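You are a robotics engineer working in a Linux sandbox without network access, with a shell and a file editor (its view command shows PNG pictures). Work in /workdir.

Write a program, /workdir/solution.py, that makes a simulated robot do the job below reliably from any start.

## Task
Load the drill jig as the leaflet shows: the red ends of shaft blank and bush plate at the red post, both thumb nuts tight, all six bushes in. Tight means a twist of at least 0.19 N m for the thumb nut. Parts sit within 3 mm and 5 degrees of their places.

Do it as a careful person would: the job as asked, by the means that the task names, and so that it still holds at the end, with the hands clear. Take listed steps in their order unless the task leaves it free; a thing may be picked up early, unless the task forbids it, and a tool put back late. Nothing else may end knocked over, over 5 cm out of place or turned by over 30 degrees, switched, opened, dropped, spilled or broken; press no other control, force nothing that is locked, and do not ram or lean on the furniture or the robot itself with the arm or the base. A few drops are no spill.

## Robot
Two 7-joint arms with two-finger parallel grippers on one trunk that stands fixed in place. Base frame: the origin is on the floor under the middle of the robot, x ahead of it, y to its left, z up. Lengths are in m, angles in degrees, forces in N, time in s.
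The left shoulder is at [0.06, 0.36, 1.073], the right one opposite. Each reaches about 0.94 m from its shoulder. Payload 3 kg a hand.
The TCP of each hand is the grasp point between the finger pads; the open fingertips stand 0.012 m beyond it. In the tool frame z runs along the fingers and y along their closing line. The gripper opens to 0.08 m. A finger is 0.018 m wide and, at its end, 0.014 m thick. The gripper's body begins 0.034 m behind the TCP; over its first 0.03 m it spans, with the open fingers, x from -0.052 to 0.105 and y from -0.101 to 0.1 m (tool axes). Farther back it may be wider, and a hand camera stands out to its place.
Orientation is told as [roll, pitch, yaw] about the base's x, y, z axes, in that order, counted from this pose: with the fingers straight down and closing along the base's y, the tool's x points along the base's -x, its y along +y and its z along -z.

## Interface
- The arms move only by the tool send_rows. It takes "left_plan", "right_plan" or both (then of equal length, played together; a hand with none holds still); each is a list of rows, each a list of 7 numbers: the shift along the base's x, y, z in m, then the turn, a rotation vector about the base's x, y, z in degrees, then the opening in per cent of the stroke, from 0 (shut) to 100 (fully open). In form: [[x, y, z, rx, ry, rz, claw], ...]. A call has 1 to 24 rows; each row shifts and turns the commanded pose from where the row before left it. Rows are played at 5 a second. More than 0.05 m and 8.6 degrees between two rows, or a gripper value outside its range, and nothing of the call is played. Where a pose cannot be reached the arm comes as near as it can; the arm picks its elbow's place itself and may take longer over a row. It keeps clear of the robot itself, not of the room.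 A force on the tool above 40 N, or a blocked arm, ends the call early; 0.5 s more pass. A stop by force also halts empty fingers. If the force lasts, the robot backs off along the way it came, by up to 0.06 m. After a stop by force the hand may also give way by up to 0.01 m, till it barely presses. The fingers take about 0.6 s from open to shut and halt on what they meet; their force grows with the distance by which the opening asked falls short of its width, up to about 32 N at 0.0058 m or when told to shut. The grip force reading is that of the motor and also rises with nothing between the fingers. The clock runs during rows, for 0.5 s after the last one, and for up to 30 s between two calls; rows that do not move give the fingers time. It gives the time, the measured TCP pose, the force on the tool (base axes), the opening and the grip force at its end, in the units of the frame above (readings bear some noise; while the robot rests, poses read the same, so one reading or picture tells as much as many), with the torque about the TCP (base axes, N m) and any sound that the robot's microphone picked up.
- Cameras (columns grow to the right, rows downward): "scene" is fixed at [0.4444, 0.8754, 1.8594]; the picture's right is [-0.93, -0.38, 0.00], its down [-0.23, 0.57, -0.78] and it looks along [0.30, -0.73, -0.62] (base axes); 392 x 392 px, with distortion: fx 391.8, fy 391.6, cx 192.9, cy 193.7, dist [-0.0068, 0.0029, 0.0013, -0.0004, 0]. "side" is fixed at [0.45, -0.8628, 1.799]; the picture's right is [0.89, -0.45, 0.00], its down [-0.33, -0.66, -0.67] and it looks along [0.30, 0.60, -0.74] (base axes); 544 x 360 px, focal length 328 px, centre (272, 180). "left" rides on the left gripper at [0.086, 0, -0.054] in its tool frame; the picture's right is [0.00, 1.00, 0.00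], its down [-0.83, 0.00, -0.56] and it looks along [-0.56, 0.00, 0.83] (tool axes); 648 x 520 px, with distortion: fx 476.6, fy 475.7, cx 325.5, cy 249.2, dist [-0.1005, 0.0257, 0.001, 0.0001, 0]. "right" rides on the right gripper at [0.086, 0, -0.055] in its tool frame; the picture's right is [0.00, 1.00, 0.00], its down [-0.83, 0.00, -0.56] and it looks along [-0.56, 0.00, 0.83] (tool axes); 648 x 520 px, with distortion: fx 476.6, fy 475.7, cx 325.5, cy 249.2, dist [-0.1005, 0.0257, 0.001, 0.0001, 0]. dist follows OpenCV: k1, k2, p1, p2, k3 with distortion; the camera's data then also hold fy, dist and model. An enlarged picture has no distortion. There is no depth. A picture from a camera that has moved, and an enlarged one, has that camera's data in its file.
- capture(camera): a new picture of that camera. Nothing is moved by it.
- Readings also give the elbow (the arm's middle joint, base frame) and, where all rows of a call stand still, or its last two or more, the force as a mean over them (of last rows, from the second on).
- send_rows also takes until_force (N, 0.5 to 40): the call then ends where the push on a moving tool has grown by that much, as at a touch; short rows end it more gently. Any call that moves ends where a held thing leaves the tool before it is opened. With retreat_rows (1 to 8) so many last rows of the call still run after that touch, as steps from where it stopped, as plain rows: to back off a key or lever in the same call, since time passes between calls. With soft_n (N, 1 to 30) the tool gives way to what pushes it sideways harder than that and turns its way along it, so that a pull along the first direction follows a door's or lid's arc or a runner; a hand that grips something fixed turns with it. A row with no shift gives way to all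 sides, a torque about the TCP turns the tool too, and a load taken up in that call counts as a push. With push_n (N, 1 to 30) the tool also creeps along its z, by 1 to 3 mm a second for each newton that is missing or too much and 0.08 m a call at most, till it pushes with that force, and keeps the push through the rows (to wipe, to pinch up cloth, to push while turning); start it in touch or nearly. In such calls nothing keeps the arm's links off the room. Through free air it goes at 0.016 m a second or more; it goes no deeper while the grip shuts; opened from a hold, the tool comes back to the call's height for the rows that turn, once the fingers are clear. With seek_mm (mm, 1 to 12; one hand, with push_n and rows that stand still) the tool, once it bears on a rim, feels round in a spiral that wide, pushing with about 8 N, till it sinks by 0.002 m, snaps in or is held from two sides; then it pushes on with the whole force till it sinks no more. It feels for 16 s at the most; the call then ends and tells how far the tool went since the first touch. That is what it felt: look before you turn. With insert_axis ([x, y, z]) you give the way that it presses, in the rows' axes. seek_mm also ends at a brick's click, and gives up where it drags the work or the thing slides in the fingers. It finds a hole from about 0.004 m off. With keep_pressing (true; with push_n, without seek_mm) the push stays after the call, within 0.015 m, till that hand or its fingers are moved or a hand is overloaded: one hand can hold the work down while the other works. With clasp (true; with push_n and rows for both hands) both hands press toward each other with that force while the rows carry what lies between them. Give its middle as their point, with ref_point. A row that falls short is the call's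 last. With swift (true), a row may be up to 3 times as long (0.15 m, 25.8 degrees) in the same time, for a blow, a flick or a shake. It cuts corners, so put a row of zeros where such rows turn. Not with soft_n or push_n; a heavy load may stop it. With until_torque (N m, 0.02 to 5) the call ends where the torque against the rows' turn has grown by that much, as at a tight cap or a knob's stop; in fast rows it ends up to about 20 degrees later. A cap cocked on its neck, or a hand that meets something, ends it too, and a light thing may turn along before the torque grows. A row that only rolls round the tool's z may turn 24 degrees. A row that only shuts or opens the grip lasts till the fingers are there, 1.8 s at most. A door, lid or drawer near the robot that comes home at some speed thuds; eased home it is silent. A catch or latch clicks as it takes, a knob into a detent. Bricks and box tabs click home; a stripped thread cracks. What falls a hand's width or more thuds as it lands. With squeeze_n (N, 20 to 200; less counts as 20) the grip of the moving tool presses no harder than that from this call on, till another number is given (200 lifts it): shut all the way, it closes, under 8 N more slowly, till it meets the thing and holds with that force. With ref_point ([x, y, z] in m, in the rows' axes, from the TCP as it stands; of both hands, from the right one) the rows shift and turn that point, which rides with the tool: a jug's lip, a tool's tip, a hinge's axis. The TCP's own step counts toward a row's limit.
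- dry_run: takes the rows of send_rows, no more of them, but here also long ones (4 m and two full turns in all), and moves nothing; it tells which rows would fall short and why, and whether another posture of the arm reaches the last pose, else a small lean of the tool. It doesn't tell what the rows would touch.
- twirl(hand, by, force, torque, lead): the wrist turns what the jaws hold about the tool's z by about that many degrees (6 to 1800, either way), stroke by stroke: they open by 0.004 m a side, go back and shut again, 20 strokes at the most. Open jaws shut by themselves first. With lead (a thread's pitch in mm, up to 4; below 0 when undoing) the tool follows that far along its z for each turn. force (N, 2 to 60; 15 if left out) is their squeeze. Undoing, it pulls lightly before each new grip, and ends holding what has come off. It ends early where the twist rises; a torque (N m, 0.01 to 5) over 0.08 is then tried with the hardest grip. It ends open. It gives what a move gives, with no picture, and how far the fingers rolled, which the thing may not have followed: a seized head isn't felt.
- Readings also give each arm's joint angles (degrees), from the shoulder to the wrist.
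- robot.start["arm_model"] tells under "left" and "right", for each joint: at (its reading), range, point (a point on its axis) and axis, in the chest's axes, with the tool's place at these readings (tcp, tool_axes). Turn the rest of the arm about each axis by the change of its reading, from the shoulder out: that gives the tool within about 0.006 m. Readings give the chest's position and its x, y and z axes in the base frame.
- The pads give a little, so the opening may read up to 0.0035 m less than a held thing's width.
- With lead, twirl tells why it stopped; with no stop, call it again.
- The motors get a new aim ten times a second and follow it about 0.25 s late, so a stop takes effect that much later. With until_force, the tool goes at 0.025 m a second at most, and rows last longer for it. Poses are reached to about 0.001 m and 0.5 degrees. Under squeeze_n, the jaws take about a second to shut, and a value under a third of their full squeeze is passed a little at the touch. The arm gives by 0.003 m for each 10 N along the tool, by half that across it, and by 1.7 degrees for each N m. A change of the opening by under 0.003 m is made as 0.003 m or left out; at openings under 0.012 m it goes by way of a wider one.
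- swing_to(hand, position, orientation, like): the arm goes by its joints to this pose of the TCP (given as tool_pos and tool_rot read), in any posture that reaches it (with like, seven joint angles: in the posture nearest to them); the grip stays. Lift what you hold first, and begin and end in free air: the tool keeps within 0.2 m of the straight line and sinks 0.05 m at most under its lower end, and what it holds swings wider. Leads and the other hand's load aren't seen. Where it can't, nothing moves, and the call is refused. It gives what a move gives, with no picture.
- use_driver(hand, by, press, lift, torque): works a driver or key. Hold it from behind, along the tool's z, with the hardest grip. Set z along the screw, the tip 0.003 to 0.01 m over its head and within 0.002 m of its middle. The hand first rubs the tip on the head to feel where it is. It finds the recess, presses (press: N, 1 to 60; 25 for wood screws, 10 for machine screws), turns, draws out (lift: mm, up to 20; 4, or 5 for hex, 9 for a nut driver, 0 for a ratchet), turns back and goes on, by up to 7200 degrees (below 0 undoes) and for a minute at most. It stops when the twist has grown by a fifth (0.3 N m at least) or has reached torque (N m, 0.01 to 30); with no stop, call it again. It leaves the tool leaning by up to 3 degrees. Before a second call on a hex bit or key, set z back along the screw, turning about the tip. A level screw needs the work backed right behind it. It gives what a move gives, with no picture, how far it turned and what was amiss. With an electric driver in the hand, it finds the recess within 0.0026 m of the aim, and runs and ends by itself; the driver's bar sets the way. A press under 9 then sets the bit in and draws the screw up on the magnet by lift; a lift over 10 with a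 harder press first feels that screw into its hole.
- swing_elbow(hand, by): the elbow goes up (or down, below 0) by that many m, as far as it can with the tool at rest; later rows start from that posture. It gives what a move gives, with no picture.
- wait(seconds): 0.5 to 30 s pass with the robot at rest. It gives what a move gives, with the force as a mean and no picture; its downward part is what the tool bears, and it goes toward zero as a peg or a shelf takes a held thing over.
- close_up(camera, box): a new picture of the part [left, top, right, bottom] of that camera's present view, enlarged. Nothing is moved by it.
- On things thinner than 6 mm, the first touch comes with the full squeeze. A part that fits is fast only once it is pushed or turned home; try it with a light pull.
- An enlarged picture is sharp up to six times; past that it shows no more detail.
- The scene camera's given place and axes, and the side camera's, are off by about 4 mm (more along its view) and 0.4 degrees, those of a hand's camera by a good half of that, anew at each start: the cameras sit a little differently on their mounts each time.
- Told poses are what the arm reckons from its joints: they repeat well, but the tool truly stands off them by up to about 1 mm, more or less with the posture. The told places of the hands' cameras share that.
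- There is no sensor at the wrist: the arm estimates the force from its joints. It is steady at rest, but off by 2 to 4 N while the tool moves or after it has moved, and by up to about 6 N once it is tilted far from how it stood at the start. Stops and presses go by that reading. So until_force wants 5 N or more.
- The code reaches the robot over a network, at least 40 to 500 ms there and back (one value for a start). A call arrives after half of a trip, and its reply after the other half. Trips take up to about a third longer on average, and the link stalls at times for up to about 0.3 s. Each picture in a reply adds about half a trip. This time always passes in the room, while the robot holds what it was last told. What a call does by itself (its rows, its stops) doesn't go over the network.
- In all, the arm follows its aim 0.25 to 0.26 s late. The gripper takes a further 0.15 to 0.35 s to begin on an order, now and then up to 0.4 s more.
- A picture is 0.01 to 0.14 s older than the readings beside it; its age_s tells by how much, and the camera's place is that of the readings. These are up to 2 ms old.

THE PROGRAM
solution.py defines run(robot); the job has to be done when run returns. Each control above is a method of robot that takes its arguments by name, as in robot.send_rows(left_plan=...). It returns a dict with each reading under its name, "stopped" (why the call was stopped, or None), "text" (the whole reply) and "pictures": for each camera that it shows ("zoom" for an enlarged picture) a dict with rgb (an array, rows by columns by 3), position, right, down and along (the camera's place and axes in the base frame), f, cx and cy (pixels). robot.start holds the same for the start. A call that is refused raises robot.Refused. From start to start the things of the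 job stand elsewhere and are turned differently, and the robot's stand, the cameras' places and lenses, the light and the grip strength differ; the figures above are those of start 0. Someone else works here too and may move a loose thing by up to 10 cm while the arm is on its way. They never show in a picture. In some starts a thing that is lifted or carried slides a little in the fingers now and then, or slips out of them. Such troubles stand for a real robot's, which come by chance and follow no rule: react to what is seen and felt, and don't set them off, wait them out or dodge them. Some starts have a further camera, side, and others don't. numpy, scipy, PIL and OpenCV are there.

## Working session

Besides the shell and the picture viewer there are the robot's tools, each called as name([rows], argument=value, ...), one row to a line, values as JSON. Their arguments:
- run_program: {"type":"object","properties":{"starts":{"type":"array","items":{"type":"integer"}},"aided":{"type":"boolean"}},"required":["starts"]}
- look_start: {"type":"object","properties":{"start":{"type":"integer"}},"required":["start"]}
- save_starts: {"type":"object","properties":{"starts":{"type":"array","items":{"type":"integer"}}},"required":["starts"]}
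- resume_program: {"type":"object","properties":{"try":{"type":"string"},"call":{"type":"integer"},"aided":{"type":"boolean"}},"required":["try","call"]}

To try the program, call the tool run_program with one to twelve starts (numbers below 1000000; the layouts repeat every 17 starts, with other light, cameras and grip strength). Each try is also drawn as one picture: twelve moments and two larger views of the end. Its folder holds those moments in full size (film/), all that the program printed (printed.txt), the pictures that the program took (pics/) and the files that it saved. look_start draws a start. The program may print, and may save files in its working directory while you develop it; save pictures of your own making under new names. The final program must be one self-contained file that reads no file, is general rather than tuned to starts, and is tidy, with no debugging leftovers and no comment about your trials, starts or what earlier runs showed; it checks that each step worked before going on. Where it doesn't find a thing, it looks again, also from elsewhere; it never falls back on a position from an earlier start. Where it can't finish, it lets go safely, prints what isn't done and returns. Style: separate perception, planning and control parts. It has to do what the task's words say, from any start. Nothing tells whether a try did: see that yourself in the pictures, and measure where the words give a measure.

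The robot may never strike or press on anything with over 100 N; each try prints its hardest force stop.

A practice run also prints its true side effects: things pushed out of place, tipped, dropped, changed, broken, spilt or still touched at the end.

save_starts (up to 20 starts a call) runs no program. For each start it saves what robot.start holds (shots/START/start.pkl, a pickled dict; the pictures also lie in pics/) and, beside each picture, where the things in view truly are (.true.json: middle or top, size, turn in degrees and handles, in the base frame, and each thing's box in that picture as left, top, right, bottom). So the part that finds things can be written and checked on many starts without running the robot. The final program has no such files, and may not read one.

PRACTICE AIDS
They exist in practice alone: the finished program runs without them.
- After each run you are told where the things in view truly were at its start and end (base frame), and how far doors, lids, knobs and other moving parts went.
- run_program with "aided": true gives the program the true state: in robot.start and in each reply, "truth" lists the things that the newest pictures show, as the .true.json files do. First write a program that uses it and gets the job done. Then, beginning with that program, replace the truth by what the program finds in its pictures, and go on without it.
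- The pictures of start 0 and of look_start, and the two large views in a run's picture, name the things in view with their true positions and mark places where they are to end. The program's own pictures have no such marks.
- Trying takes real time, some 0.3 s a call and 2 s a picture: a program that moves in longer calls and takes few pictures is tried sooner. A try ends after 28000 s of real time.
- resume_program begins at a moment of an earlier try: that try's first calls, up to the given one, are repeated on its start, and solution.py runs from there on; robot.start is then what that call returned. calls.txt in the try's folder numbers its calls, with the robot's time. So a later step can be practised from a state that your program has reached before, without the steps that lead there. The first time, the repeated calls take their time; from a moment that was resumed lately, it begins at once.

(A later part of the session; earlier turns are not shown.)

```bash
cd /workdir; wc -l src/*.py; cat src/00_head.py src/10_shapes.py
```

```text
  106 src/00_head.py
  221 src/10_shapes.py
  221 src/20_view.py
  177 src/30_survey.py
  134 src/40_bench.py
  387 src/50_plan.py
  109 src/60_arm.py
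  229 src/70_hand.py
  184 src/80_job.py
 1768 total
"""Load the drill jig: vee blocks, shaft blank, bush plate, thumb nuts, drill bushes.

The right arm does the work and sees with its hand camera; the left arm stands aside.
The file has four parts: the shapes of the things, perception, planning and control,
followed by the job itself. Lengths are in metres and angles in degrees.
"""

import copy
import math
from dataclasses import dataclass
from functools import cached_property
from itertools import product

import cv2
import numpy as np
from scipy import ndimage
from scipy.spatial.transform import Rotation

MM = 0.001
X, Y, Z = np.eye(3)


# ======================================================================================
# Geometry
# ======================================================================================

def unit(v):
    v = np.asarray(v, float)
    return v / np.maximum(np.linalg.norm(v, axis=-1, keepdims=True), 1e-12)


def norm(v):
    return float(np.linalg.norm(v))


def turn(axis, degrees):
    return cv2.Rodrigues(np.asarray(axis, float) * math.radians(degrees))[0]


def turn_vector(rot):
    return Rotation.from_matrix(rot).as_rotvec(degrees=True)


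def heading(v):
    return np.degrees(np.arctan2(v[..., 1], v[..., 0]))


def angle_between(a, b):
    return math.degrees(math.acos(np.clip(unit(a) @ unit(b), -1, 1)))


def wrap(degrees, period=360.0):
    return (degrees + period / 2) % period - period / 2


def shortest_turn(a, b):
    """The smallest rotation that takes direction a to direction b."""
    axis = np.cross(a, b)
    return turn(unit(axis) if norm(axis) > 1e-9 else X, angle_between(a, b))


class Pose:
    """A place and an orientation, or a stack of them; the columns of rot are the thing's own axes."""

    def __init__(self, pos, rot=None):
        self.pos = np.array(pos, float)
        self.rot = np.eye(3) if rot is None else np.array(rot, float)

    def __call__(self, points):
        return np.asarray(points, float) @ self.rot.T + self.pos

    def __getitem__(self, index):
        return Pose(self.pos[index], self.rot[index])

    def __matmul__(self, other):
        return Pose(self(other.pos), self.rot @ other.rot)

    def inverse(self):
        return Pose(-self.rot.T @ self.pos, self.rot.T)

    def local(self, points):
        return (np.asarray(points, float) - self.pos) @ self.rot

    def shifted(self, shift):
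        return Pose(self.pos + shift, self.rot)

    def axis(self, index):
        return self.rot[..., index]


def angle_apart(a, b):
    return norm(turn_vector(a.rot @ b.rot.T))


FINGERS_DOWN = np.diag([-1.0, 1.0, -1.0])


def hand_rot(yaw, tilt=0.0, roll=0.0):
    """The tool's axes. Tilt turns about the closing line and, above zero, raises the camera."""
    return turn(Z, yaw) @ turn(Y, tilt) @ turn(X, roll) @ FINGERS_DOWN


def hand_angles(rot):
    return Rotation.from_matrix(rot @ FINGERS_DOWN).as_euler("ZYX", degrees=True)


# ======================================================================================
# Shapes of the things
#
# Each thing has its origin in the middle of its underside (the shaft: on its axis), z up,
# and, if it has a red end, x toward that end.
# ======================================================================================

POST_X = 134 * MM
POCKET_X = (53.7 * MM, -61.7 * MM)
POCKET_FLOOR, DECK_TOP, SHOULDER_TOP, STUD_TOP = 10 * MM, 16 * MM, 43 * MM, 68 * MM
SHAFT_LEVEL, PLATE_TOP = 38.1 * MM, 55 * MM
THREAD_LENGTH, THREAD_PITCH = 8 * MM, 1.25 * MM
PLATE_HALF, PLATE_HEIGHT = (149 * MM, 16 * MM), 12 * MM
BUSH_HOLE_X = tuple(x * MM for x in (-75, -48, -21, 6, 33, 72))
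VEE_HALF, VEE_HEIGHT, GROOVE = (15 * MM, 18 * MM), 30 * MM, 9 * MM
SHAFT_HALF, SHAFT_RADIUS = 125 * MM, 5 * MM
NUT_RADIUS, NUT_HEIGHT = 13 * MM, 14 * MM
HEAD_RADIUS, SHANK_RADIUS, SHANK_LENGTH, BUSH_HEIGHT = 8 * MM, 4.4 * MM, 10 * MM, 20 * MM
RACK_HALF, RACK_HEIGHT = (52 * MM, 34 * MM), 15 * MM
RACK_HOLES = [(x * MM, y * MM) for x in (-36, 0, 36) for y in (-18, 18)]


def line(a, b, step=2.5 * MM):
    """Points along a straight edge, clear of its corners, with their directions."""
    a, b = np.asarray(a, float), np.asarray(b, float)
    count = max(2, int(norm(b - a) / step))
    share = 0.06 + 0.88 * (np.arange(count) + 0.5) / count
    return a + share[:, None] * (b - a), np.tile(unit(b - a), (count, 1))


def frame(x0, x1, y0, y1, z, step=2.5 * MM):
    corners = [(x0, y0, z), (x1, y0, z), (x1, y1, z), (x0, y1, z)]
    return [line(corners[i - 1], corners[i], step) for i in range(4)]


def circle(centre, radius, count=16, toward=None):
    """Points round a circle about z; with toward, only the part that faces that place."""
    angle = np.arange(count) * 2 * np.pi / count
    out = np.stack([np.cos(angle), np.sin(angle), 0 * angle], axis=1)
    if toward is not None:
        out = out[out @ (toward - centre) > radius]
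    return np.asarray(centre) + radius * out, np.cross(Z, out)


def flanks(x, radius, z0, z1, eye, step=2 * MM):
    """The two outline edges of an upright cylinder at (x, 0), as seen from eye."""
    to_eye = (eye - x * X) * [1, 1, 0]
    near = radius / max(norm(to_eye), 1e-9)
    if near > 0.7:
        return []
    ahead, aside = unit(to_eye), np.cross(Z, unit(to_eye)) * math.sqrt(1 - near ** 2)
    feet = [x * X + radius * (near * ahead + side * aside) for side in (1, -1)]
    return [line(foot + z0 * Z, foot + z1 * Z, step) for foot in feet]


def prism(profile, half_length, eye, step=2 * MM):
    """The edges that eye sees of a body drawn out along x from an anticlockwise (y, z) profile."""
    corners = np.array([(0, y, z) for y, z in profile])
    sides = np.roll(corners, -1, axis=0) - corners
    facing = np.einsum("ij,ij->i", np.cross(sides, X), eye - corners) > 0
    edges = []
    for i, corner in enumerate(corners):
        outer = np.cross(sides[i - 1], sides[i])[0] > 0
        if (facing[i - 1] or facing[i]) if outer else (facing[i - 1] and facing[i]):
            edges.append(line(corner - half_length * X, corner + half_length * X, step))
        for end in (1, -1):
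            if facing[i] or end * eye[0] > half_length:
                start = corner + end * half_length * X
                edges.append(line(start, start + sides[i], step))
    return edges


def post_edges(eye):
    edges = []
    for x in (POST_X, -POST_X):
        edges += flanks(x, 8 * MM, DECK_TOP + 2 * MM, SHOULDER_TOP - 2 * MM, eye)
        edges += flanks(x, 4 * MM, SHOULDER_TOP + 2 * MM, STUD_TOP - 2 * MM, eye)
        edges.append(circle((x, 0, STUD_TOP), 3 * MM, 12))
    return edges


def jig_edges(eye):
    edges = post_edges(eye) + frame(112 * MM, 145 * MM, -27 * MM, -11 * MM, DECK_TOP, 4 * MM)
    for x in POCKET_X:
        edges += frame(x - 15.5 * MM, x + 15.5 * MM, -18.5 * MM, 18.5 * MM, DECK_TOP, 4 * MM)
    for x in (151 * MM, -151 * MM):
        edges += [circle((x, y, 12.5 * MM), 4.2 * MM, 8) for y in (26 * MM, -26 * MM)]
    return edges


def plate_edges(eye):
    (x, y), z = PLATE_HALF, PLATE_HEIGHT
    edges = frame(-x, x, -y, y, z, 8 * MM)
    edges += [line((band, -y, z), (band, y, z), 4 * MM) for band in (92 * MM, 116 * MM)]
    edges += [circle((hole, 0, z), 4.55 * MM, 14) for hole in BUSH_HOLE_X]
    return edges + [circle((hole, 0, z), 4.15 * MM, 14) for hole in (POST_X, -POST_X)]


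def vee_edges(eye):
    (x, y), z = VEE_HALF, VEE_HEIGHT
    profile = [(-y, 0), (y, 0), (y, z), (GROOVE, z), (0, z - GROOVE), (-GROOVE, z), (-y, z)]
    return prism(profile, x, eye)


def shaft_edges(eye):
    along_x = turn(Y, 90)
    eye = along_x.T @ eye
    edges = flanks(0, SHAFT_RADIUS, -112 * MM, 94 * MM, eye, 4 * MM)
    edges += flanks(0, 4 * MM, 96 * MM, SHAFT_HALF, eye)
    edges += [circle(95 * MM * Z, 4.5 * MM, 24, eye)]
    edges += [circle(end * SHAFT_HALF * Z, 3.6 * MM, 24, eye) for end in (1, -1)]
    return [(points @ along_x.T, ways @ along_x.T) for points, ways in edges]


def rack_edges(eye):
    (x, y), z = RACK_HALF, RACK_HEIGHT
    return frame(-x, x, -y, y, z, 5 * MM) + [circle((*hole, z), 5.1 * MM, 10) for hole in RACK_HOLES]


def face_edges(z, radii, side, eye):
    """Circles on a round thing's end face, which looks up (side 1) or down (side -1)."""
    if side * (eye[2] - z) < 0.1 * norm(eye):
        return [circle(z * Z, radii[0], 32, eye)]
    return [circle(z * Z, radius, max(12, round(4 * radius / MM))) for radius in radii]


def nut_edges(eye):
    edges = flanks(0, NUT_RADIUS, 1 * MM, NUT_HEIGHT - 1 * MM, eye)
    side = 1 if eye[2] > NUT_HEIGHT / 2 else -1
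    return edges + face_edges(NUT_HEIGHT * (1 + side) / 2, (12 * MM, 4.7 * MM), side, eye)


def bush_edges(eye):
    edges = flanks(0, HEAD_RADIUS, SHANK_LENGTH + 1 * MM, BUSH_HEIGHT - 1 * MM, eye, 1 * MM)
    rise = (eye[2] - SHANK_LENGTH) / max(norm(eye[:2]), 1e-6)
    if rise > 1.2:
        edges += [circle(BUSH_HEIGHT * Z, 7.35 * MM, 28), circle(18.4 * MM * Z, 1.45 * MM, 20)]
    else:
        edges += face_edges(BUSH_HEIGHT, (7.3 * MM, 3 * MM), 1, eye)
    bare = SHANK_LENGTH - 1 * MM - max(rise, 0) * 6.7 * MM
    if bare > 3 * MM:
        edges += flanks(0, SHANK_RADIUS, 1 * MM, bare, eye, 1 * MM)
    if rise < 1.2:
        edges += face_edges(0, (3.7 * MM,), -1, eye) + face_edges(SHANK_LENGTH, (7.4 * MM,), -1, eye)
    return edges


def spread(low, high, step):
    return np.linspace(low, high, math.ceil((high - low) / step) + 1)


def block(low, high, step=1.4 * MM):
    """Points on the faces of a box."""
    points = np.stack(np.meshgrid(*map(spread, low, high, [step] * 3)), axis=-1).reshape(-1, 3)
    return points[np.any((points == low) | (points == high), axis=1)]


def disc(radius, inner=0.0, step=1.4 * MM):
    rings = [circle(0 * Z, r, max(1, math.ceil(2 * np.pi * r / step)))[0] for r in spread(inner, radius, step)]
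    return np.vstack(rings)


def drum(radius, z0, z1, step=1.4 * MM):
    """Points on the faces of an upright cylinder."""
    face, rim = disc(radius, 0, step), disc(radius, radius, step)
    return np.vstack([face + z0 * Z, face + z1 * Z] + [rim + z * Z for z in spread(z0, z1, step)])


def slab(half, height):
    return block((-half[0], -half[1], 0), (*half, height))


def jig_skin():
    post = np.vstack([drum(8 * MM, DECK_TOP, SHOULDER_TOP), drum(4 * MM, SHOULDER_TOP, STUD_TOP)])
    base, deck = slab((155 * MM, 33 * MM), 12.5 * MM), slab((147 * MM, 30 * MM), DECK_TOP)
    return np.vstack([base, deck, post + POST_X * X, post - POST_X * X])


def blocks(*boxes_mm, step=1.4 * MM):
    return np.vstack([block(*np.array(box) * MM, step) for box in boxes_mm])


@dataclass(eq=False)
class Kind:
    """What is known of a kind of thing.

    rests lists the ways it can lie on the bench, the usual one first: each as its axes and the
    height of its middle. spins are the turns about its own z that leave it as it was.
    """
    name: str
    edges: object
    skin: np.ndarray
    middle: np.ndarray
    rests: list
    spins: tuple = (0,)


UPRIGHT, HEAD_DOWN, ANY_SPIN = np.eye(3), turn(Y, 180), tuple(range(0, 360, 10))
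JIG = Kind("jig", jig_edges, jig_skin(), DECK_TOP / 2 * Z, [(UPRIGHT, DECK_TOP / 2)])
RACK = Kind("rack", rack_edges, slab(RACK_HALF, RACK_HEIGHT), RACK_HEIGHT / 2 * Z,
            [(UPRIGHT, RACK_HEIGHT / 2)], (0, 180))
PLATE = Kind("bush plate", plate_edges, slab(PLATE_HALF, PLATE_HEIGHT), PLATE_HEIGHT / 2 * Z,
             [(UPRIGHT, PLATE_HEIGHT / 2)])
SHAFT = Kind("shaft blank", shaft_edges, drum(SHAFT_RADIUS, -SHAFT_HALF, SHAFT_HALF) @ turn(Y, 90).T, 0 * Z,
             [(UPRIGHT, 19 * MM), (UPRIGHT, SHAFT_RADIUS)])
VEE = Kind("vee block", vee_edges, slab(VEE_HALF, VEE_HEIGHT), VEE_HEIGHT / 2 * Z,
           [(UPRIGHT, VEE_HEIGHT / 2), (turn(X, 90), VEE_HALF[1]), (turn(Y, 90), VEE_HALF[0]),
            (HEAD_DOWN, VEE_HEIGHT / 2)], (0, 180))
NUT = Kind("thumb nut", nut_edges, drum(NUT_RADIUS, 0, NUT_HEIGHT), NUT_HEIGHT / 2 * Z,
           [(UPRIGHT, NUT_HEIGHT / 2), (turn(Y, 90), NUT_RADIUS)], ANY_SPIN)
BUSH = Kind("drill bush", bush_edges,
            np.vstack([drum(SHANK_RADIUS, 0, SHANK_LENGTH), drum(HEAD_RADIUS, SHANK_LENGTH, BUSH_HEIGHT)]),
            BUSH_HEIGHT / 2 * Z,
            [(UPRIGHT, BUSH_HEIGHT / 2), (turn(Y, 90), HEAD_RADIUS), (turn(Y, 69), 7.4 * MM),
             (HEAD_DOWN, BUSH_HEIGHT / 2)], ANY_SPIN)
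CRADLE = Kind("cradle", None, blocks(((-76, -14, 0), (76, 14, 7)), ((63, -14, 7), (76, 14, 22)),
                                     ((-76, -14, 7), (-63, 14, 22))), 0 * Z, [])
STAND = Kind("roller stand", None, blocks(((-19, -111, 23), (170, 111, 23)), ((17, -90, 64), (75, 90, 64)),
                                          ((45, -115, 100), (170, -85, 100)), ((88, -115, 100), (170, 70, 100))),
             0 * Z, [])
SMALL_KINDS = (VEE, NUT, BUSH)
```

```bash
cd /workdir; cat src/20_view.py src/30_survey.py
```

```text
# ======================================================================================
# Perception: the hand camera and the fitting of edges
# ======================================================================================

class Camera:
    """The hand camera's lens and its place on the tool, which calibration corrects."""

    def __init__(self, picture, tool):
        self.lens = picture
        self.size = np.array(picture["rgb"].shape[1::-1])
        self.told = tool.inverse() @ Pose(picture["position"], self.axes(picture))
        self.mount = Pose(self.told.pos, self.told.rot)

    @staticmethod
    def axes(picture):
        told = np.stack([picture["right"], picture["down"], picture["along"]], axis=1)
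        return Rotation.from_matrix(told).as_matrix()

    def tool_to_see(self, point, rot, distance):
        """The tool pose with these axes from which point is in the middle of the picture."""
        return Pose(point - rot @ (self.mount.pos + distance * self.mount.axis(2)), rot)

    def box_round(self, tool, points, most_zoom=4.0):
        """The part of the camera's view to enlarge so that it shows these points."""
        pixels = to_pixels(self.lens, (tool @ self.mount).local(points))
        low, high = pixels.min(axis=0), pixels.max(axis=0)
        half = self.size / 2 * np.clip(((high - low) / self.size).max(), 1 / most_zoom, 1)
        middle = np.clip((low + high) / 2, half, self.size - half)
        return [int(v) for v in (*(middle - half), *(middle + half))]


def to_pixels(lens, points):
    depth = np.maximum(points[..., 2], 1e-4)
    x, y = np.clip(points[..., 0] / depth, -1.5, 1.5), np.clip(points[..., 1] / depth, -1.5, 1.5)
    if lens.get("dist") is not None:
        k1, k2, p1, p2, k3 = lens["dist"]
        r2 = x * x + y * y
        gain = 1 + r2 * (k1 + r2 * (k2 + r2 * k3))
        x, y = (x * gain + 2 * p1 * x * y + p2 * (r2 + 2 * x * x),
                y * gain + 2 * p2 * x * y + p1 * (r2 + 2 * y * y))
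    return np.stack([lens["f"] * x + lens["cx"], lens.get("fy", lens["f"]) * y + lens["cy"]], axis=-1)


def sample(image, pixels):
    """The image's values at an array of pixel places with two leading dimensions."""
    pixels = pixels.astype(np.float32)
    return cv2.remap(image, pixels[..., 0], pixels[..., 1], cv2.INTER_LINEAR)


def finger_boxes(gap):
    """Low and high corners, in the tool's axes, of boxes that hold the two fingers."""
    parts = [((-9.3, -0.5, -8), (9.3, 15, 12)), ((-10, 7, -17), (10, 22, -8)),
             ((-11, 10, -36), (11, 27, -17))]
    boxes = []
    for part in parts:
        corners = np.array(part) * MM + gap / 2 * Y
        boxes += [corners, np.sort(corners * [1, -1, 1], axis=0)]
    return boxes


BENCH, RED, BLUE, BRASS, PLAIN, DARK, BRIGHT = range(7)


def colour_classes(image):
    """For each pixel, from 0 to 1: is it the bench's green, red, blue, brass, none of these, and so on."""
    red, green, blue = np.moveaxis(image + 4, 2, 0)

    def lead(value, rival, least, full):
        return np.clip(((value - rival) / value - least) / (full - least), 0, 1)

    greenness = 1 - np.maximum(red, blue) / green
    on_bench = greenness > 0.12
    usual, level = (np.median(greenness[on_bench]), np.median(green[on_bench])) if on_bench.any() else (0.2, 150)
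    bench = lead(green, np.maximum(red, blue), 0.35 * usual, 0.6 * usual)
    reds = lead(red, np.maximum(green, blue), 0.25, 0.4)
    blues = lead(blue, np.maximum(red, green), 0.12, 0.22)
    brass = lead(np.minimum(red, green), blue, 0.15, 0.3) * (1 - bench) * (1 - reds)
    plain = 1 - np.maximum.reduce([bench, reds, blues, brass])
    bright = np.clip((np.minimum(red, green) / level - 0.8) / 0.35, 0, 1)
    return np.stack([bench, reds, blues, brass, plain, plain * (1 - bright), plain * bright], axis=2)


class View:
    """One picture of the hand camera, with the tool's pose and opening when it was taken."""

    def __init__(self, picture, camera, tool_pos, gap):
        self.lens, self.camera, self.gap = picture, camera, gap
        self.tool = Pose(tool_pos, camera.axes(picture) @ camera.told.rot.T)
        self.image = cv2.GaussianBlur(picture["rgb"].astype(np.float32), (0, 0), 0.8)
        self.size = np.array(self.image.shape[1::-1])

    @property
    def pose(self):
        return self.tool @ self.camera.mount

    @cached_property
    def colours(self):
        """The colour classes and, as a last layer, where the picture shows more than a finger."""
        clear = np.ones(self.image.shape[:2], np.float32)
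        for box in finger_boxes(self.gap):
            corners = to_pixels(self.lens, self.camera.mount.local(block(*box, 20 * MM)))
            cv2.fillConvexPoly(clear, cv2.convexHull(corners.astype(np.int32)), 0)
        clear = cv2.erode(clear, np.ones((9, 9)))[..., None]
        return np.concatenate([colour_classes(self.image) * clear, clear], axis=2).astype(np.float32)

    def project(self, points):
        return to_pixels(self.lens, self.pose.local(points))

    def shows(self, points, border=3):
        """Which points are inside the picture and not behind a finger."""
        pixels = self.project(points)
        shown = np.all((pixels > border) & (pixels < self.size - 1 - border), axis=-1)
        eye = self.camera.mount.pos
        rays = self.tool.local(points) - eye
        rays[np.abs(rays) < 1e-9] = 1e-9
        for low, high in finger_boxes(self.gap):
            a, b = (low - eye) / rays, (high - eye) / rays
            enters, leaves = np.minimum(a, b).max(axis=-1), np.maximum(a, b).min(axis=-1)
            shown &= (enters > leaves) | (enters > 1)
        return shown

    def match_edges(self, points, ways, reach):
        """Look across each model edge, reach metres each way, for an edge in the picture.

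        Gives how far off that edge is (m; nan if there is none), and how fast a shift of the
        point along each of the base's axes moves the model edge across itself.
        """
        pixels = self.project(points)
        along = unit(self.project(points + 0.1 * MM * ways) - pixels)
        across = along[:, ::-1] * [1, -1]
        scale = self.lens["f"] / self.pose.local(points)[:, 2]
        slopes = np.stack([((self.project(points + 0.1 * MM * e) - pixels) * across).sum(axis=1)
                           for e in (X, Y, Z)], axis=1) / (0.1 * MM * scale[:, None])
        span = max(reach * np.median(scale), 1.5)
        steps = np.arange(-round(2 * span) - 2, round(2 * span) + 3) * 0.5
        middle = pixels[:, None] + steps[None, :, None] * across[:, None]
        left, right = (sample(self.image, middle + side * along[:, None]) for side in (-1, 1))
        profile = (left + right + sample(self.image, middle)) / 3
        level = np.sqrt(profile.mean(axis=2)[:, 1:-1] + 20) / 10
        strength = np.linalg.norm(profile[:, 2:] - profile[:, :-2], axis=2) / level
        crosswise = np.linalg.norm(right - left, axis=2)[:, 2:-2] / 2 / level[:, 1:-1]
        before, at, after = strength[:, :-2], strength[:, 1:-1], strength[:, 2:]
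        is_edge = (at >= before) & (at > after) & (at > 3) & (at > 1.5 * crosswise)
        score = np.where(is_edge, np.sqrt(at) * np.exp(-(steps[2:-2] / span) ** 2), 0)
        best = np.arange(len(points)), score.argmax(axis=1)
        curve = np.minimum(before[best] - 2 * at[best] + after[best], -1e-6)
        offset = steps[2:-2][best[1]] + 0.25 * (before[best] - after[best]) / curve
        return np.where(score[best] > 0, offset / scale, np.nan), slopes


class Body:
    """A shape with a pose to be fitted.

    slack says how far the pose may be off: three shifts (m) and three turns (degrees),
    along the columns of axes and about pivot, a point of the shape.
    """

    def __init__(self, edges, pose, slack, axes=np.eye(3), pivot=(0, 0, 0), hidden=None):
        self.edges, self.pose, self.axes, self.pivot, self.hidden = edges, pose, axes, pivot, hidden
        self.slack = np.concatenate([slack[:3], np.radians(slack[3:])])
        self.support, self.seen = 0.0, 0

    def edges_in(self, view):
        edges = self.edges(self.pose.local(view.pose.pos)) + [np.empty((2, 0, 3))]
        points, ways = map(np.vstack, zip(*edges))
        points, ways = self.pose(points), ways @ self.pose.rot.T
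        shown = view.shows(points)
        if self.hidden is not None:
            shown &= ~self.hidden(view.pose.pos, points)
        return points[shown], ways[shown]


def nudged(pose, step, axes, pivot):
    rot = Rotation.from_rotvec(axes @ step[3:]).as_matrix()
    return Pose(pivot + rot @ (pose.pos - pivot) + axes @ step[:3], rot @ pose.rot)


def fit_bodies(views, bodies, reaches_mm=(3, 2, 1.2, 0.8, 0.5), calibrate=False):
    """Move the bodies (and, to calibrate, the camera's mount) till their edges meet the pictures'.

    Leaves in each body how many edge points were in view and the share of them that fit.
    """
    camera = views[0].camera
    mount_slack = np.array([6 * MM] * 3 + [0.01] * 3) * calibrate
    slack = np.concatenate([body.slack for body in bodies] + [mount_slack])
    moved = np.zeros(len(slack))
    for reach in np.array(reaches_mm) * MM:
        rows, misses, owners = [], [], []
        for view in views:
            for index, body in enumerate(bodies):
                points, ways = body.edges_in(view)
                if len(points) == 0:
                    continue
                miss, slopes = view.match_edges(points, ways, reach)
                row = np.zeros((len(points), len(bodies) + 1, 2, 3))
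                arms = points - body.pose(body.pivot)
                row[:, index] = np.stack([slopes, np.cross(arms, slopes)], axis=1) @ body.axes
                arms = points - view.pose.pos
                row[:, -1] = -np.stack([slopes, np.cross(arms, slopes)], axis=1) @ view.tool.rot
                rows.append(row.reshape(len(points), -1) * slack)
                misses.append(miss)
                owners.append(np.full(len(points), index))
        if not rows:
            return
        rows, misses, owners = np.vstack(rows), np.concatenate(misses), np.concatenate(owners)
        found, misses = np.isfinite(misses), np.nan_to_num(misses)
        step, spread = np.zeros(len(slack)), reach / 3
        for _ in range(5):
            weight = found / (spread ** 2 + (misses - rows @ step) ** 2) / 4
            normal = rows.T @ (rows * weight[:, None]) + np.eye(len(slack))
            step = np.linalg.solve(normal, rows.T @ (weight * misses) - moved)
        moved += step
        fits = found & (np.abs(misses - rows @ step) < 0.35 * MM)
        steps = (step * slack).reshape(-1, 6)
        for index, body in enumerate(bodies):
            body.pose = nudged(body.pose, steps[index], body.axes, body.pose(body.pivot))
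            body.seen = int((owners == index).sum())
            body.support = fits[owners == index].sum() / max(body.seen, 1)
        camera.mount = nudged(camera.mount, steps[-1], np.eye(3), camera.mount.pos)




# ======================================================================================
# Perception: plans of the bench, and finding things in them
# ======================================================================================

CELL = 2 * MM
TALLEST = 76 * MM
LEAST_SUPPORT, LEAST_HELD_SUPPORT = 0.48, 0.35


class Grid:
    """Square cells over a part of the bench."""

    def __init__(self, low, high, cell=CELL):
        self.low, self.cell = np.array(low[:2], float), cell
        self.shape = tuple(np.round((np.array(high[:2]) - self.low) / cell).astype(int) + 1)
        self.places = self.low + cell * np.stack(np.indices(self.shape), axis=-1)

    def at_height(self, z):
        return np.dstack([self.places, np.full(self.shape, z)]).astype(np.float32)

    def cells_of(self, points):
        """An index of the cells under these points; those outside count to the rim."""
        cells = np.clip(np.rint((points[..., :2] - self.low) / self.cell), 0, np.array(self.shape) - 1)
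        return cells[..., 0].astype(int), cells[..., 1].astype(int)


def grown(heights, margin):
    """The heights with each thing made wider by the margin."""
    reach = round(margin / CELL)
    offsets = np.indices((2 * reach + 1,) * 2) - reach
    return cv2.dilate(heights, (np.hypot(*offsets) < reach + 0.5).astype(np.uint8))


def colours_at(views, points):
    """The colour classes at these points as a mean over the views, and how many views show each."""
    total = sum(sample(view.colours, view.project(points)) for view in views)
    return total[..., :-1] / np.maximum(total[..., -1:], 0.5), total[..., -1]


def bench_level(views, grid, levels):
    """The bench's height: the views agree best on the outlines of things about a centimetre over it."""
    def blur(z):
        colours, count = colours_at(views, grid.at_height(z + 10 * MM))
        bench = colours[count > 1.9, BENCH]
        return (bench * (1 - bench)).mean() if len(bench) > 1000 else 1.0
    return min(levels, key=blur)


def carve_heights(views, grid, bench_z):
    """How high things may stand on each cell, and which cells are on the bench.

    Space through which the views see bare bench is empty; the rest is taken for solid.
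    """
    heights = np.zeros(grid.shape, np.float32)
    for height in np.arange(0, TALLEST, 3 * MM):
        colours, count = colours_at(views, grid.at_height(bench_z + height))
        empty = colours[..., BENCH] * count > np.clip(0.25 * count, 0.6, 1.5)
        if height == 0:
            bare = empty
        standing = heights > height - 2 * MM if height > VEE_HEIGHT else True
        heights[~empty & standing] = height + 1.5 * MM
    front, right = (np.argmax(share > 0.6 * share.max()) + 3 for share in (bare.mean(axis=1), bare.mean(axis=0)))
    area = np.zeros(grid.shape, bool)
    area[front:, right:] = True
    near_rim = ~ndimage.binary_erosion(area, iterations=15, border_value=1)
    return heights * (area & ~(near_rim & bare)), area


def patch(x0, x1, y0, y1):
    return block((x0 * MM, y0 * MM, 0), (x1 * MM, y1 * MM, 0))


def ring(inner, outer):
    return disc(outer * MM, inner * MM)


def surround(x, y, near, far):
    """A band round a rectangle of these half sizes (mm)."""
    points = patch(-x - far, x + far, -y - far, y + far)
    return points[np.any(np.abs(points[:, :2]) > np.array([x + near, y + near]) * MM, axis=1)]


# What each kind looks like from above: heights at which to look, the step in yaw, the least
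# score that counts, and a list of weight, colour class and region.
PATTERNS = {
    JIG: ((16,), 2, 0.6, [(0.35, PLAIN, patch(-145, 105, -25, 25)), (0.35, RED, patch(114, 143, -25, -13)),
                          (0.3, BENCH, surround(155, 33, 5, 12))]),
    PLATE: ((12,), 1.5, 0.5, [(0.4, BLUE, patch(-147, 90, -14, 14)), (0.3, RED, patch(94, 114, -14, 14)),
                              (0.3, BENCH, surround(149, 16, 3, 8))]),
    SHAFT: ((19, 5), 1.5, 0.6, [(0.3, PLAIN, patch(-123, 92, -3, 3)), (0.4, RED, patch(97, 123, -2, 2)),
                                (0.3, BENCH, surround(15, 4, 3, 8) + 110 * MM * X)]),
    RACK: ((15,), 3, 0.6, [(0.6, DARK, patch(-50, 50, -32, 32)), (0.4, BENCH, surround(52, 34, 4, 10))]),
    STAND: ((20,), 3, 0.7, [(0.3, DARK, ring(0, 9)), (0.3, BRIGHT, ring(13, 17)),
                            (0.2, BRIGHT, patch(-15, 15, -105, 105)), (0.2, BENCH, patch(-32, -24, -110, 110)),
                            (-0.3, BENCH, patch(20, 60, -105, 105))]),
    VEE: ((30,), 15, 0.6, [(0.6, DARK, patch(-13, 13, -16, 16)), (0.4, BENCH, surround(15, 18, 8, 14))]),
    NUT: ((14,), 360, 0.35, [(0.8, BRASS, ring(0, 11)), (0.3, BRIGHT, ring(6, 11)), (-0.8, BRASS, ring(17, 21)),
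                             (0.2, BENCH, ring(17, 21))]),
    BUSH: ((20, 25, 12), 360, 0.25, [(1, BRIGHT, ring(0, 7)), (-1, BRIGHT, ring(12, 15)),
                                     (-1, BRASS, ring(0, 15))]),
}


def match_pattern(kind, views, grid, bench_z, most):
    """The likeliest places of a kind of thing, best first, each as a pose on the bench and a score."""
    heights, yaw_step, least, regions = PATTERNS[kind]
    half = math.ceil(max(np.linalg.norm(points, axis=1).max() for *_, points in regions) / grid.cell)
    stencil = Grid(-half * grid.cell * np.ones(2), half * grid.cell * np.ones(2), grid.cell)
    best, best_yaw = np.zeros(grid.shape), np.zeros(grid.shape)
    for height in heights:
        colours, _ = colours_at(views, grid.at_height(bench_z + height * MM))
        for yaw in np.arange(0, 360 / min(len(kind.spins), 2), yaw_step):
            score = 0
            for weight, colour, points in regions:
                kernel = np.zeros(stencil.shape, np.float32)
                np.add.at(kernel, stencil.cells_of(points @ turn(Z, yaw).T), weight / len(points))
                score += cv2.filter2D(colours[..., colour], -1, kernel, borderType=cv2.BORDER_CONSTANT)
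            best_yaw[score > best] = yaw
            best = np.maximum(best, score)
    found = []
    while len(found) < most and best.max() > least:
        cell = np.unravel_index(best.argmax(), grid.shape)
        found.append((Pose([*grid.places[cell], bench_z], turn(Z, best_yaw[cell])), best.max()))
        best[np.linalg.norm(grid.places - grid.places[cell], axis=2) < max(0.7 * half * grid.cell, 14 * MM)] = 0
    return found


@dataclass(eq=False)
class Thing:
    """support is the share of its edges that the views of it confirm; nan if they show too little to tell."""
    kind: Kind
    pose: Pose
    support: float = math.nan
    seated: bool = False

    @property
    def middle(self):
        return self.pose(self.kind.middle)

    @property
    def upright(self):
        return self.pose.rot[2, 2] > 0.98


def fit_thing(kind, views, pose, reaches_mm=(4, 3, 2, 1.2, 0.8, 0.5), slack=(5, 5, 1, 0, 0, 10), hidden=None):
    """The thing at the pose near this one that suits the views best. slack: mm and degrees."""
    body = Body(kind.edges, pose, np.array(slack) * [MM, MM, MM, 1, 1, 1], pivot=kind.middle, hidden=hidden)
    fit_bodies(views, [body], reaches_mm)
    return Thing(kind, body.pose, body.support if body.seen >= 12 else math.nan)


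def fit_held(kind, view, hold):
    """A held thing's pose in the tool's axes, if it is near this one; it may have slid or swivelled on the pads."""
    tool, fits = view.tool, []
    slack = np.array([1 * MM, 0.3 * MM, 1.5 * MM, 0.3, 3, 0.3])
    for drop, swivel in ((0, 0), (3, 0), (0, 7), (0, -7), (3, 7), (3, -7), (6, 0)):
        start = (tool @ Pose(0 * Z, turn(Y, swivel)) @ hold).shifted(-drop * MM * Z)
        body = Body(kind.edges, start, slack, tool.rot, hold.local(6 * MM * Z))
        fit_bodies([view], [body], (2, 1.2, 0.8, 0.5))
        fits.append((body.support - 0.1 * bool(fits), tool.inverse() @ body.pose))
        if fits[0][0] > 0.8:
            break
    support, pose = max(fits, key=lambda fit: fit[0])
    return pose if support > LEAST_HELD_SUPPORT else None


def resting_poses(kind, rest, place):
    """The poses, one for each distinct heading, of a thing that rests like this on that place."""
    rot, height = rest
    if kind.spins is ANY_SPIN and abs(rot[2, 2]) > 0.99:
        yaws = [0]
    else:
        yaws = range(0, 360 if kind is BUSH or kind is VEE and abs(rot[2, 2]) < 0.1 else 180, 30)
    rots = [turn(Z, yaw) @ rot for yaw in yaws]
    return [Pose(place + height * Z - rot @ kind.middle, rot) for rot in rots]
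```

```bash
cd /workdir; cat src/40_bench.py
```

```text
class Bench:
    """What stands on the bench: the things that are known by shape, and the heights of all else."""

    def __init__(self, jig, z):
        self.jig, self.z = jig, z
        self.grid = Grid(jig.middle - [0.28, 0.44, 0], jig.middle + [0.24, 0.5, 0])
        self.things = [jig]
        self.clutter = np.zeros(self.grid.shape, np.float32)
        self.area = np.ones(self.grid.shape, bool)

    def heights_of(self, things):
        heights = np.zeros(self.grid.shape, np.float32)
        for thing in things:
            points = thing.pose(thing.kind.skin)
            np.maximum.at(heights, self.grid.cells_of(points), points[:, 2] - self.z)
        return heights

    def heights(self, without=None):
        return np.maximum(self.clutter, self.heights_of(t for t in self.things if t is not without))

    def outline(self, things, margin):
        return grown(self.heights_of(things), margin) > 0

    def loose(self, kind):
        return [thing for thing in self.things if thing.kind is kind and not thing.seated]

    def add(self, thing):
        """Know a thing by its shape from now on, and no longer as clutter."""
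        self.things.append(thing)
        self.clutter[self.outline([thing], 6 * MM)] = 0
        lone = ndimage.grey_opening(self.clutter, size=(5, 5))
        np.copyto(self.clutter, lone, where=self.outline([thing], 14 * MM))
        if thing.kind is SHAFT and abs(thing.middle[2] - self.z - SHAFT.rests[0][1]) < 3 * MM:
            self.add(Thing(CRADLE, Pose([*thing.middle[:2], self.z], thing.pose.rot)))

    def remap(self, views):
        """Take the heights and the bench's furniture from new views, and keep the known parts."""
        known = [thing for thing in self.things if thing.kind not in (RACK, STAND, CRADLE)]
        self.clutter, self.area = carve_heights(views, self.grid, self.z)
        self.things = []
        for pose, _ in match_pattern(STAND, views, self.grid, self.z, 1):
            self.add(Thing(STAND, pose))
        for pose, _ in match_pattern(RACK, views, self.grid, self.z, 1):
            self.add(fit_thing(RACK, views, pose))
        for thing in known:
            self.add(thing)

    def floor_under(self, place):
        """The height of the bench, or of the flat thing that lies on it, at a place."""
        floors = self.heights_of(thing for thing in self.things if thing.kind in (JIG, RACK, STAND, PLATE))
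        return self.z + floors[self.grid.cells_of(place)]

    def hidden_by_others(self, thing=None):
        """A test of which points the other known things hide from an eye."""
        tops = self.z + self.heights_of(other for other in self.things if other is not thing)

        def hidden(eye, points):
            rays = points[:, None] + unit(eye - points)[:, None] * np.arange(2, 90, 2)[:, None] * MM
            return np.any(tops[self.grid.cells_of(rays)] > rays[..., 2], axis=1)
        return hidden

    def candidates(self, kind, views):
        """The unexplained places that look like this kind of thing, the likeliest first."""
        taken = self.outline([thing for thing in self.things if thing.kind is not RACK], 3 * MM)
        taken |= ndimage.grey_opening(self.clutter, size=(15, 15)) > 50 * MM
        for pose, _ in match_pattern(kind, views, self.grid, self.z, 40 if kind is BUSH else 8):
            cell = self.grid.cells_of(pose.pos)
            if self.area[cell] and not (taken[cell] and kind in SMALL_KINDS):
                yield Thing(kind, self.first_guess(kind, pose))

    def first_guess(self, kind, pose):
        rise = kind.rests[0][1] - kind.middle[2]
        in_rack = kind is BUSH and self.floor_under(pose.pos) > self.z + 10 * MM
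        return pose.shifted((rise + in_rack * (RACK_HEIGHT - SHANK_LENGTH)) * Z)

    def ways_to_rest(self, thing):
        """Lists of poses that a thing seen roughly here may have, the likelier lists first."""
        kind, place = thing.kind, np.array([*thing.middle[:2], self.z])
        if kind not in SMALL_KINDS:
            for _, height in kind.rests:
                yield [Pose(place + (height - kind.middle[2]) * Z, turn(Z, heading(thing.pose.axis(0))))]
            return
        floor = self.floor_under(place)
        if kind is BUSH and floor > self.z + 10 * MM:
            yield [Pose([*place[:2], floor - SHANK_LENGTH])]
        for rest in kind.rests:
            yield resting_poses(kind, rest, np.array([*place[:2], floor]))

    def recognise(self, thing, views):
        """The best fit of a thing to close views of it, or None if it isn't there."""
        fits, hidden = [], self.hidden_by_others(thing)
        for poses in self.ways_to_rest(thing):
            fits += [fit_thing(thing.kind, views, pose, hidden=hidden) for pose in poses]
            if any(fit.support > 0.88 for fit in fits):
                break
        return max((fit for fit in fits if fit.support > LEAST_SUPPORT), key=lambda fit: fit.support, default=None)

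    def correction(self, view):
        """The small shift that takes the jig to where this view shows it: the arm errs with its posture."""
        plates = [thing for thing in self.things if thing.kind is PLATE and thing.seated]
        base = plates[0] if plates else self.jig
        hidden = self.hidden_by_others(base) if not plates else None
        seen = fit_thing(base.kind, [view], base.pose, (2, 1.2, 0.8, 0.5), (0.7, 0.7, 0.5, 0, 0, 0.15), hidden)
        return seen.pose @ base.pose.inverse() if seen.support > 0.3 else Pose(0 * Z)

    def distance_to_jig(self, thing):
        x, y, _ = abs(self.jig.pose.local(thing.middle))
        return math.hypot(max(x - POST_X, 0), y)


def locate_jig(views, rough):
    """Measure the jig and the bench's level, and calibrate the camera on the way. None if that fails."""
    grid = Grid(rough.pos - [0.1, 0.16, 0], rough.pos + [0.06, 0.16, 0])
    z = bench_level(views, grid, rough.pos[2] + np.arange(-24, 25, 3) * MM)
    grid, slack = Grid(rough.pos - [0.26, 0.3, 0], rough.pos + [0.12, 0.3, 0]), [10 * MM] * 3 + [0, 0, 3]
    bodies = [Body(kind.edges, pose, slack) for kind in (JIG, PLATE) for pose, _ in match_pattern(kind, views, grid, z, 1)]
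    if not bodies or bodies[0].edges is not JIG.edges:
        return None
    jig, guess = bodies[0], bodies[0].pose
    fit_bodies(views, bodies, (6, 5, 4, 3, 2, 1.2, 0.8, 0.5), calibrate=True)
    starts = [jig.pose] + [Pose([*guess.pos[:2], jig.pose.pos[2]], turn(Z, yaw) @ guess.rot) for yaw in (-2, 0, 2)]
    jig.pose = max((fit_thing(JIG, views, pose) for pose in starts), key=lambda fit: fit.support).pose
    fit_bodies(views, bodies, (2, 1.2, 0.8, 0.5), calibrate=True)
    return Bench(Thing(JIG, jig.pose, seated=True), jig.pose.pos[2]) if jig.support > 0.4 else None


def is_seated(thing, views, seat, bench):
    """Whether the views show the thing well within the tolerance of this seat."""
    fit = fit_thing(thing.kind, views, seat, (2, 1.2, 0.8, 0.5), (0.6, 0.6, 1.5, 1, 1, 1), bench.hidden_by_others(thing))
    return fit.support > 0.42 and norm(fit.middle - seat(thing.kind.middle)) < 2 * MM and angle_apart(fit.pose, seat) < 3
```

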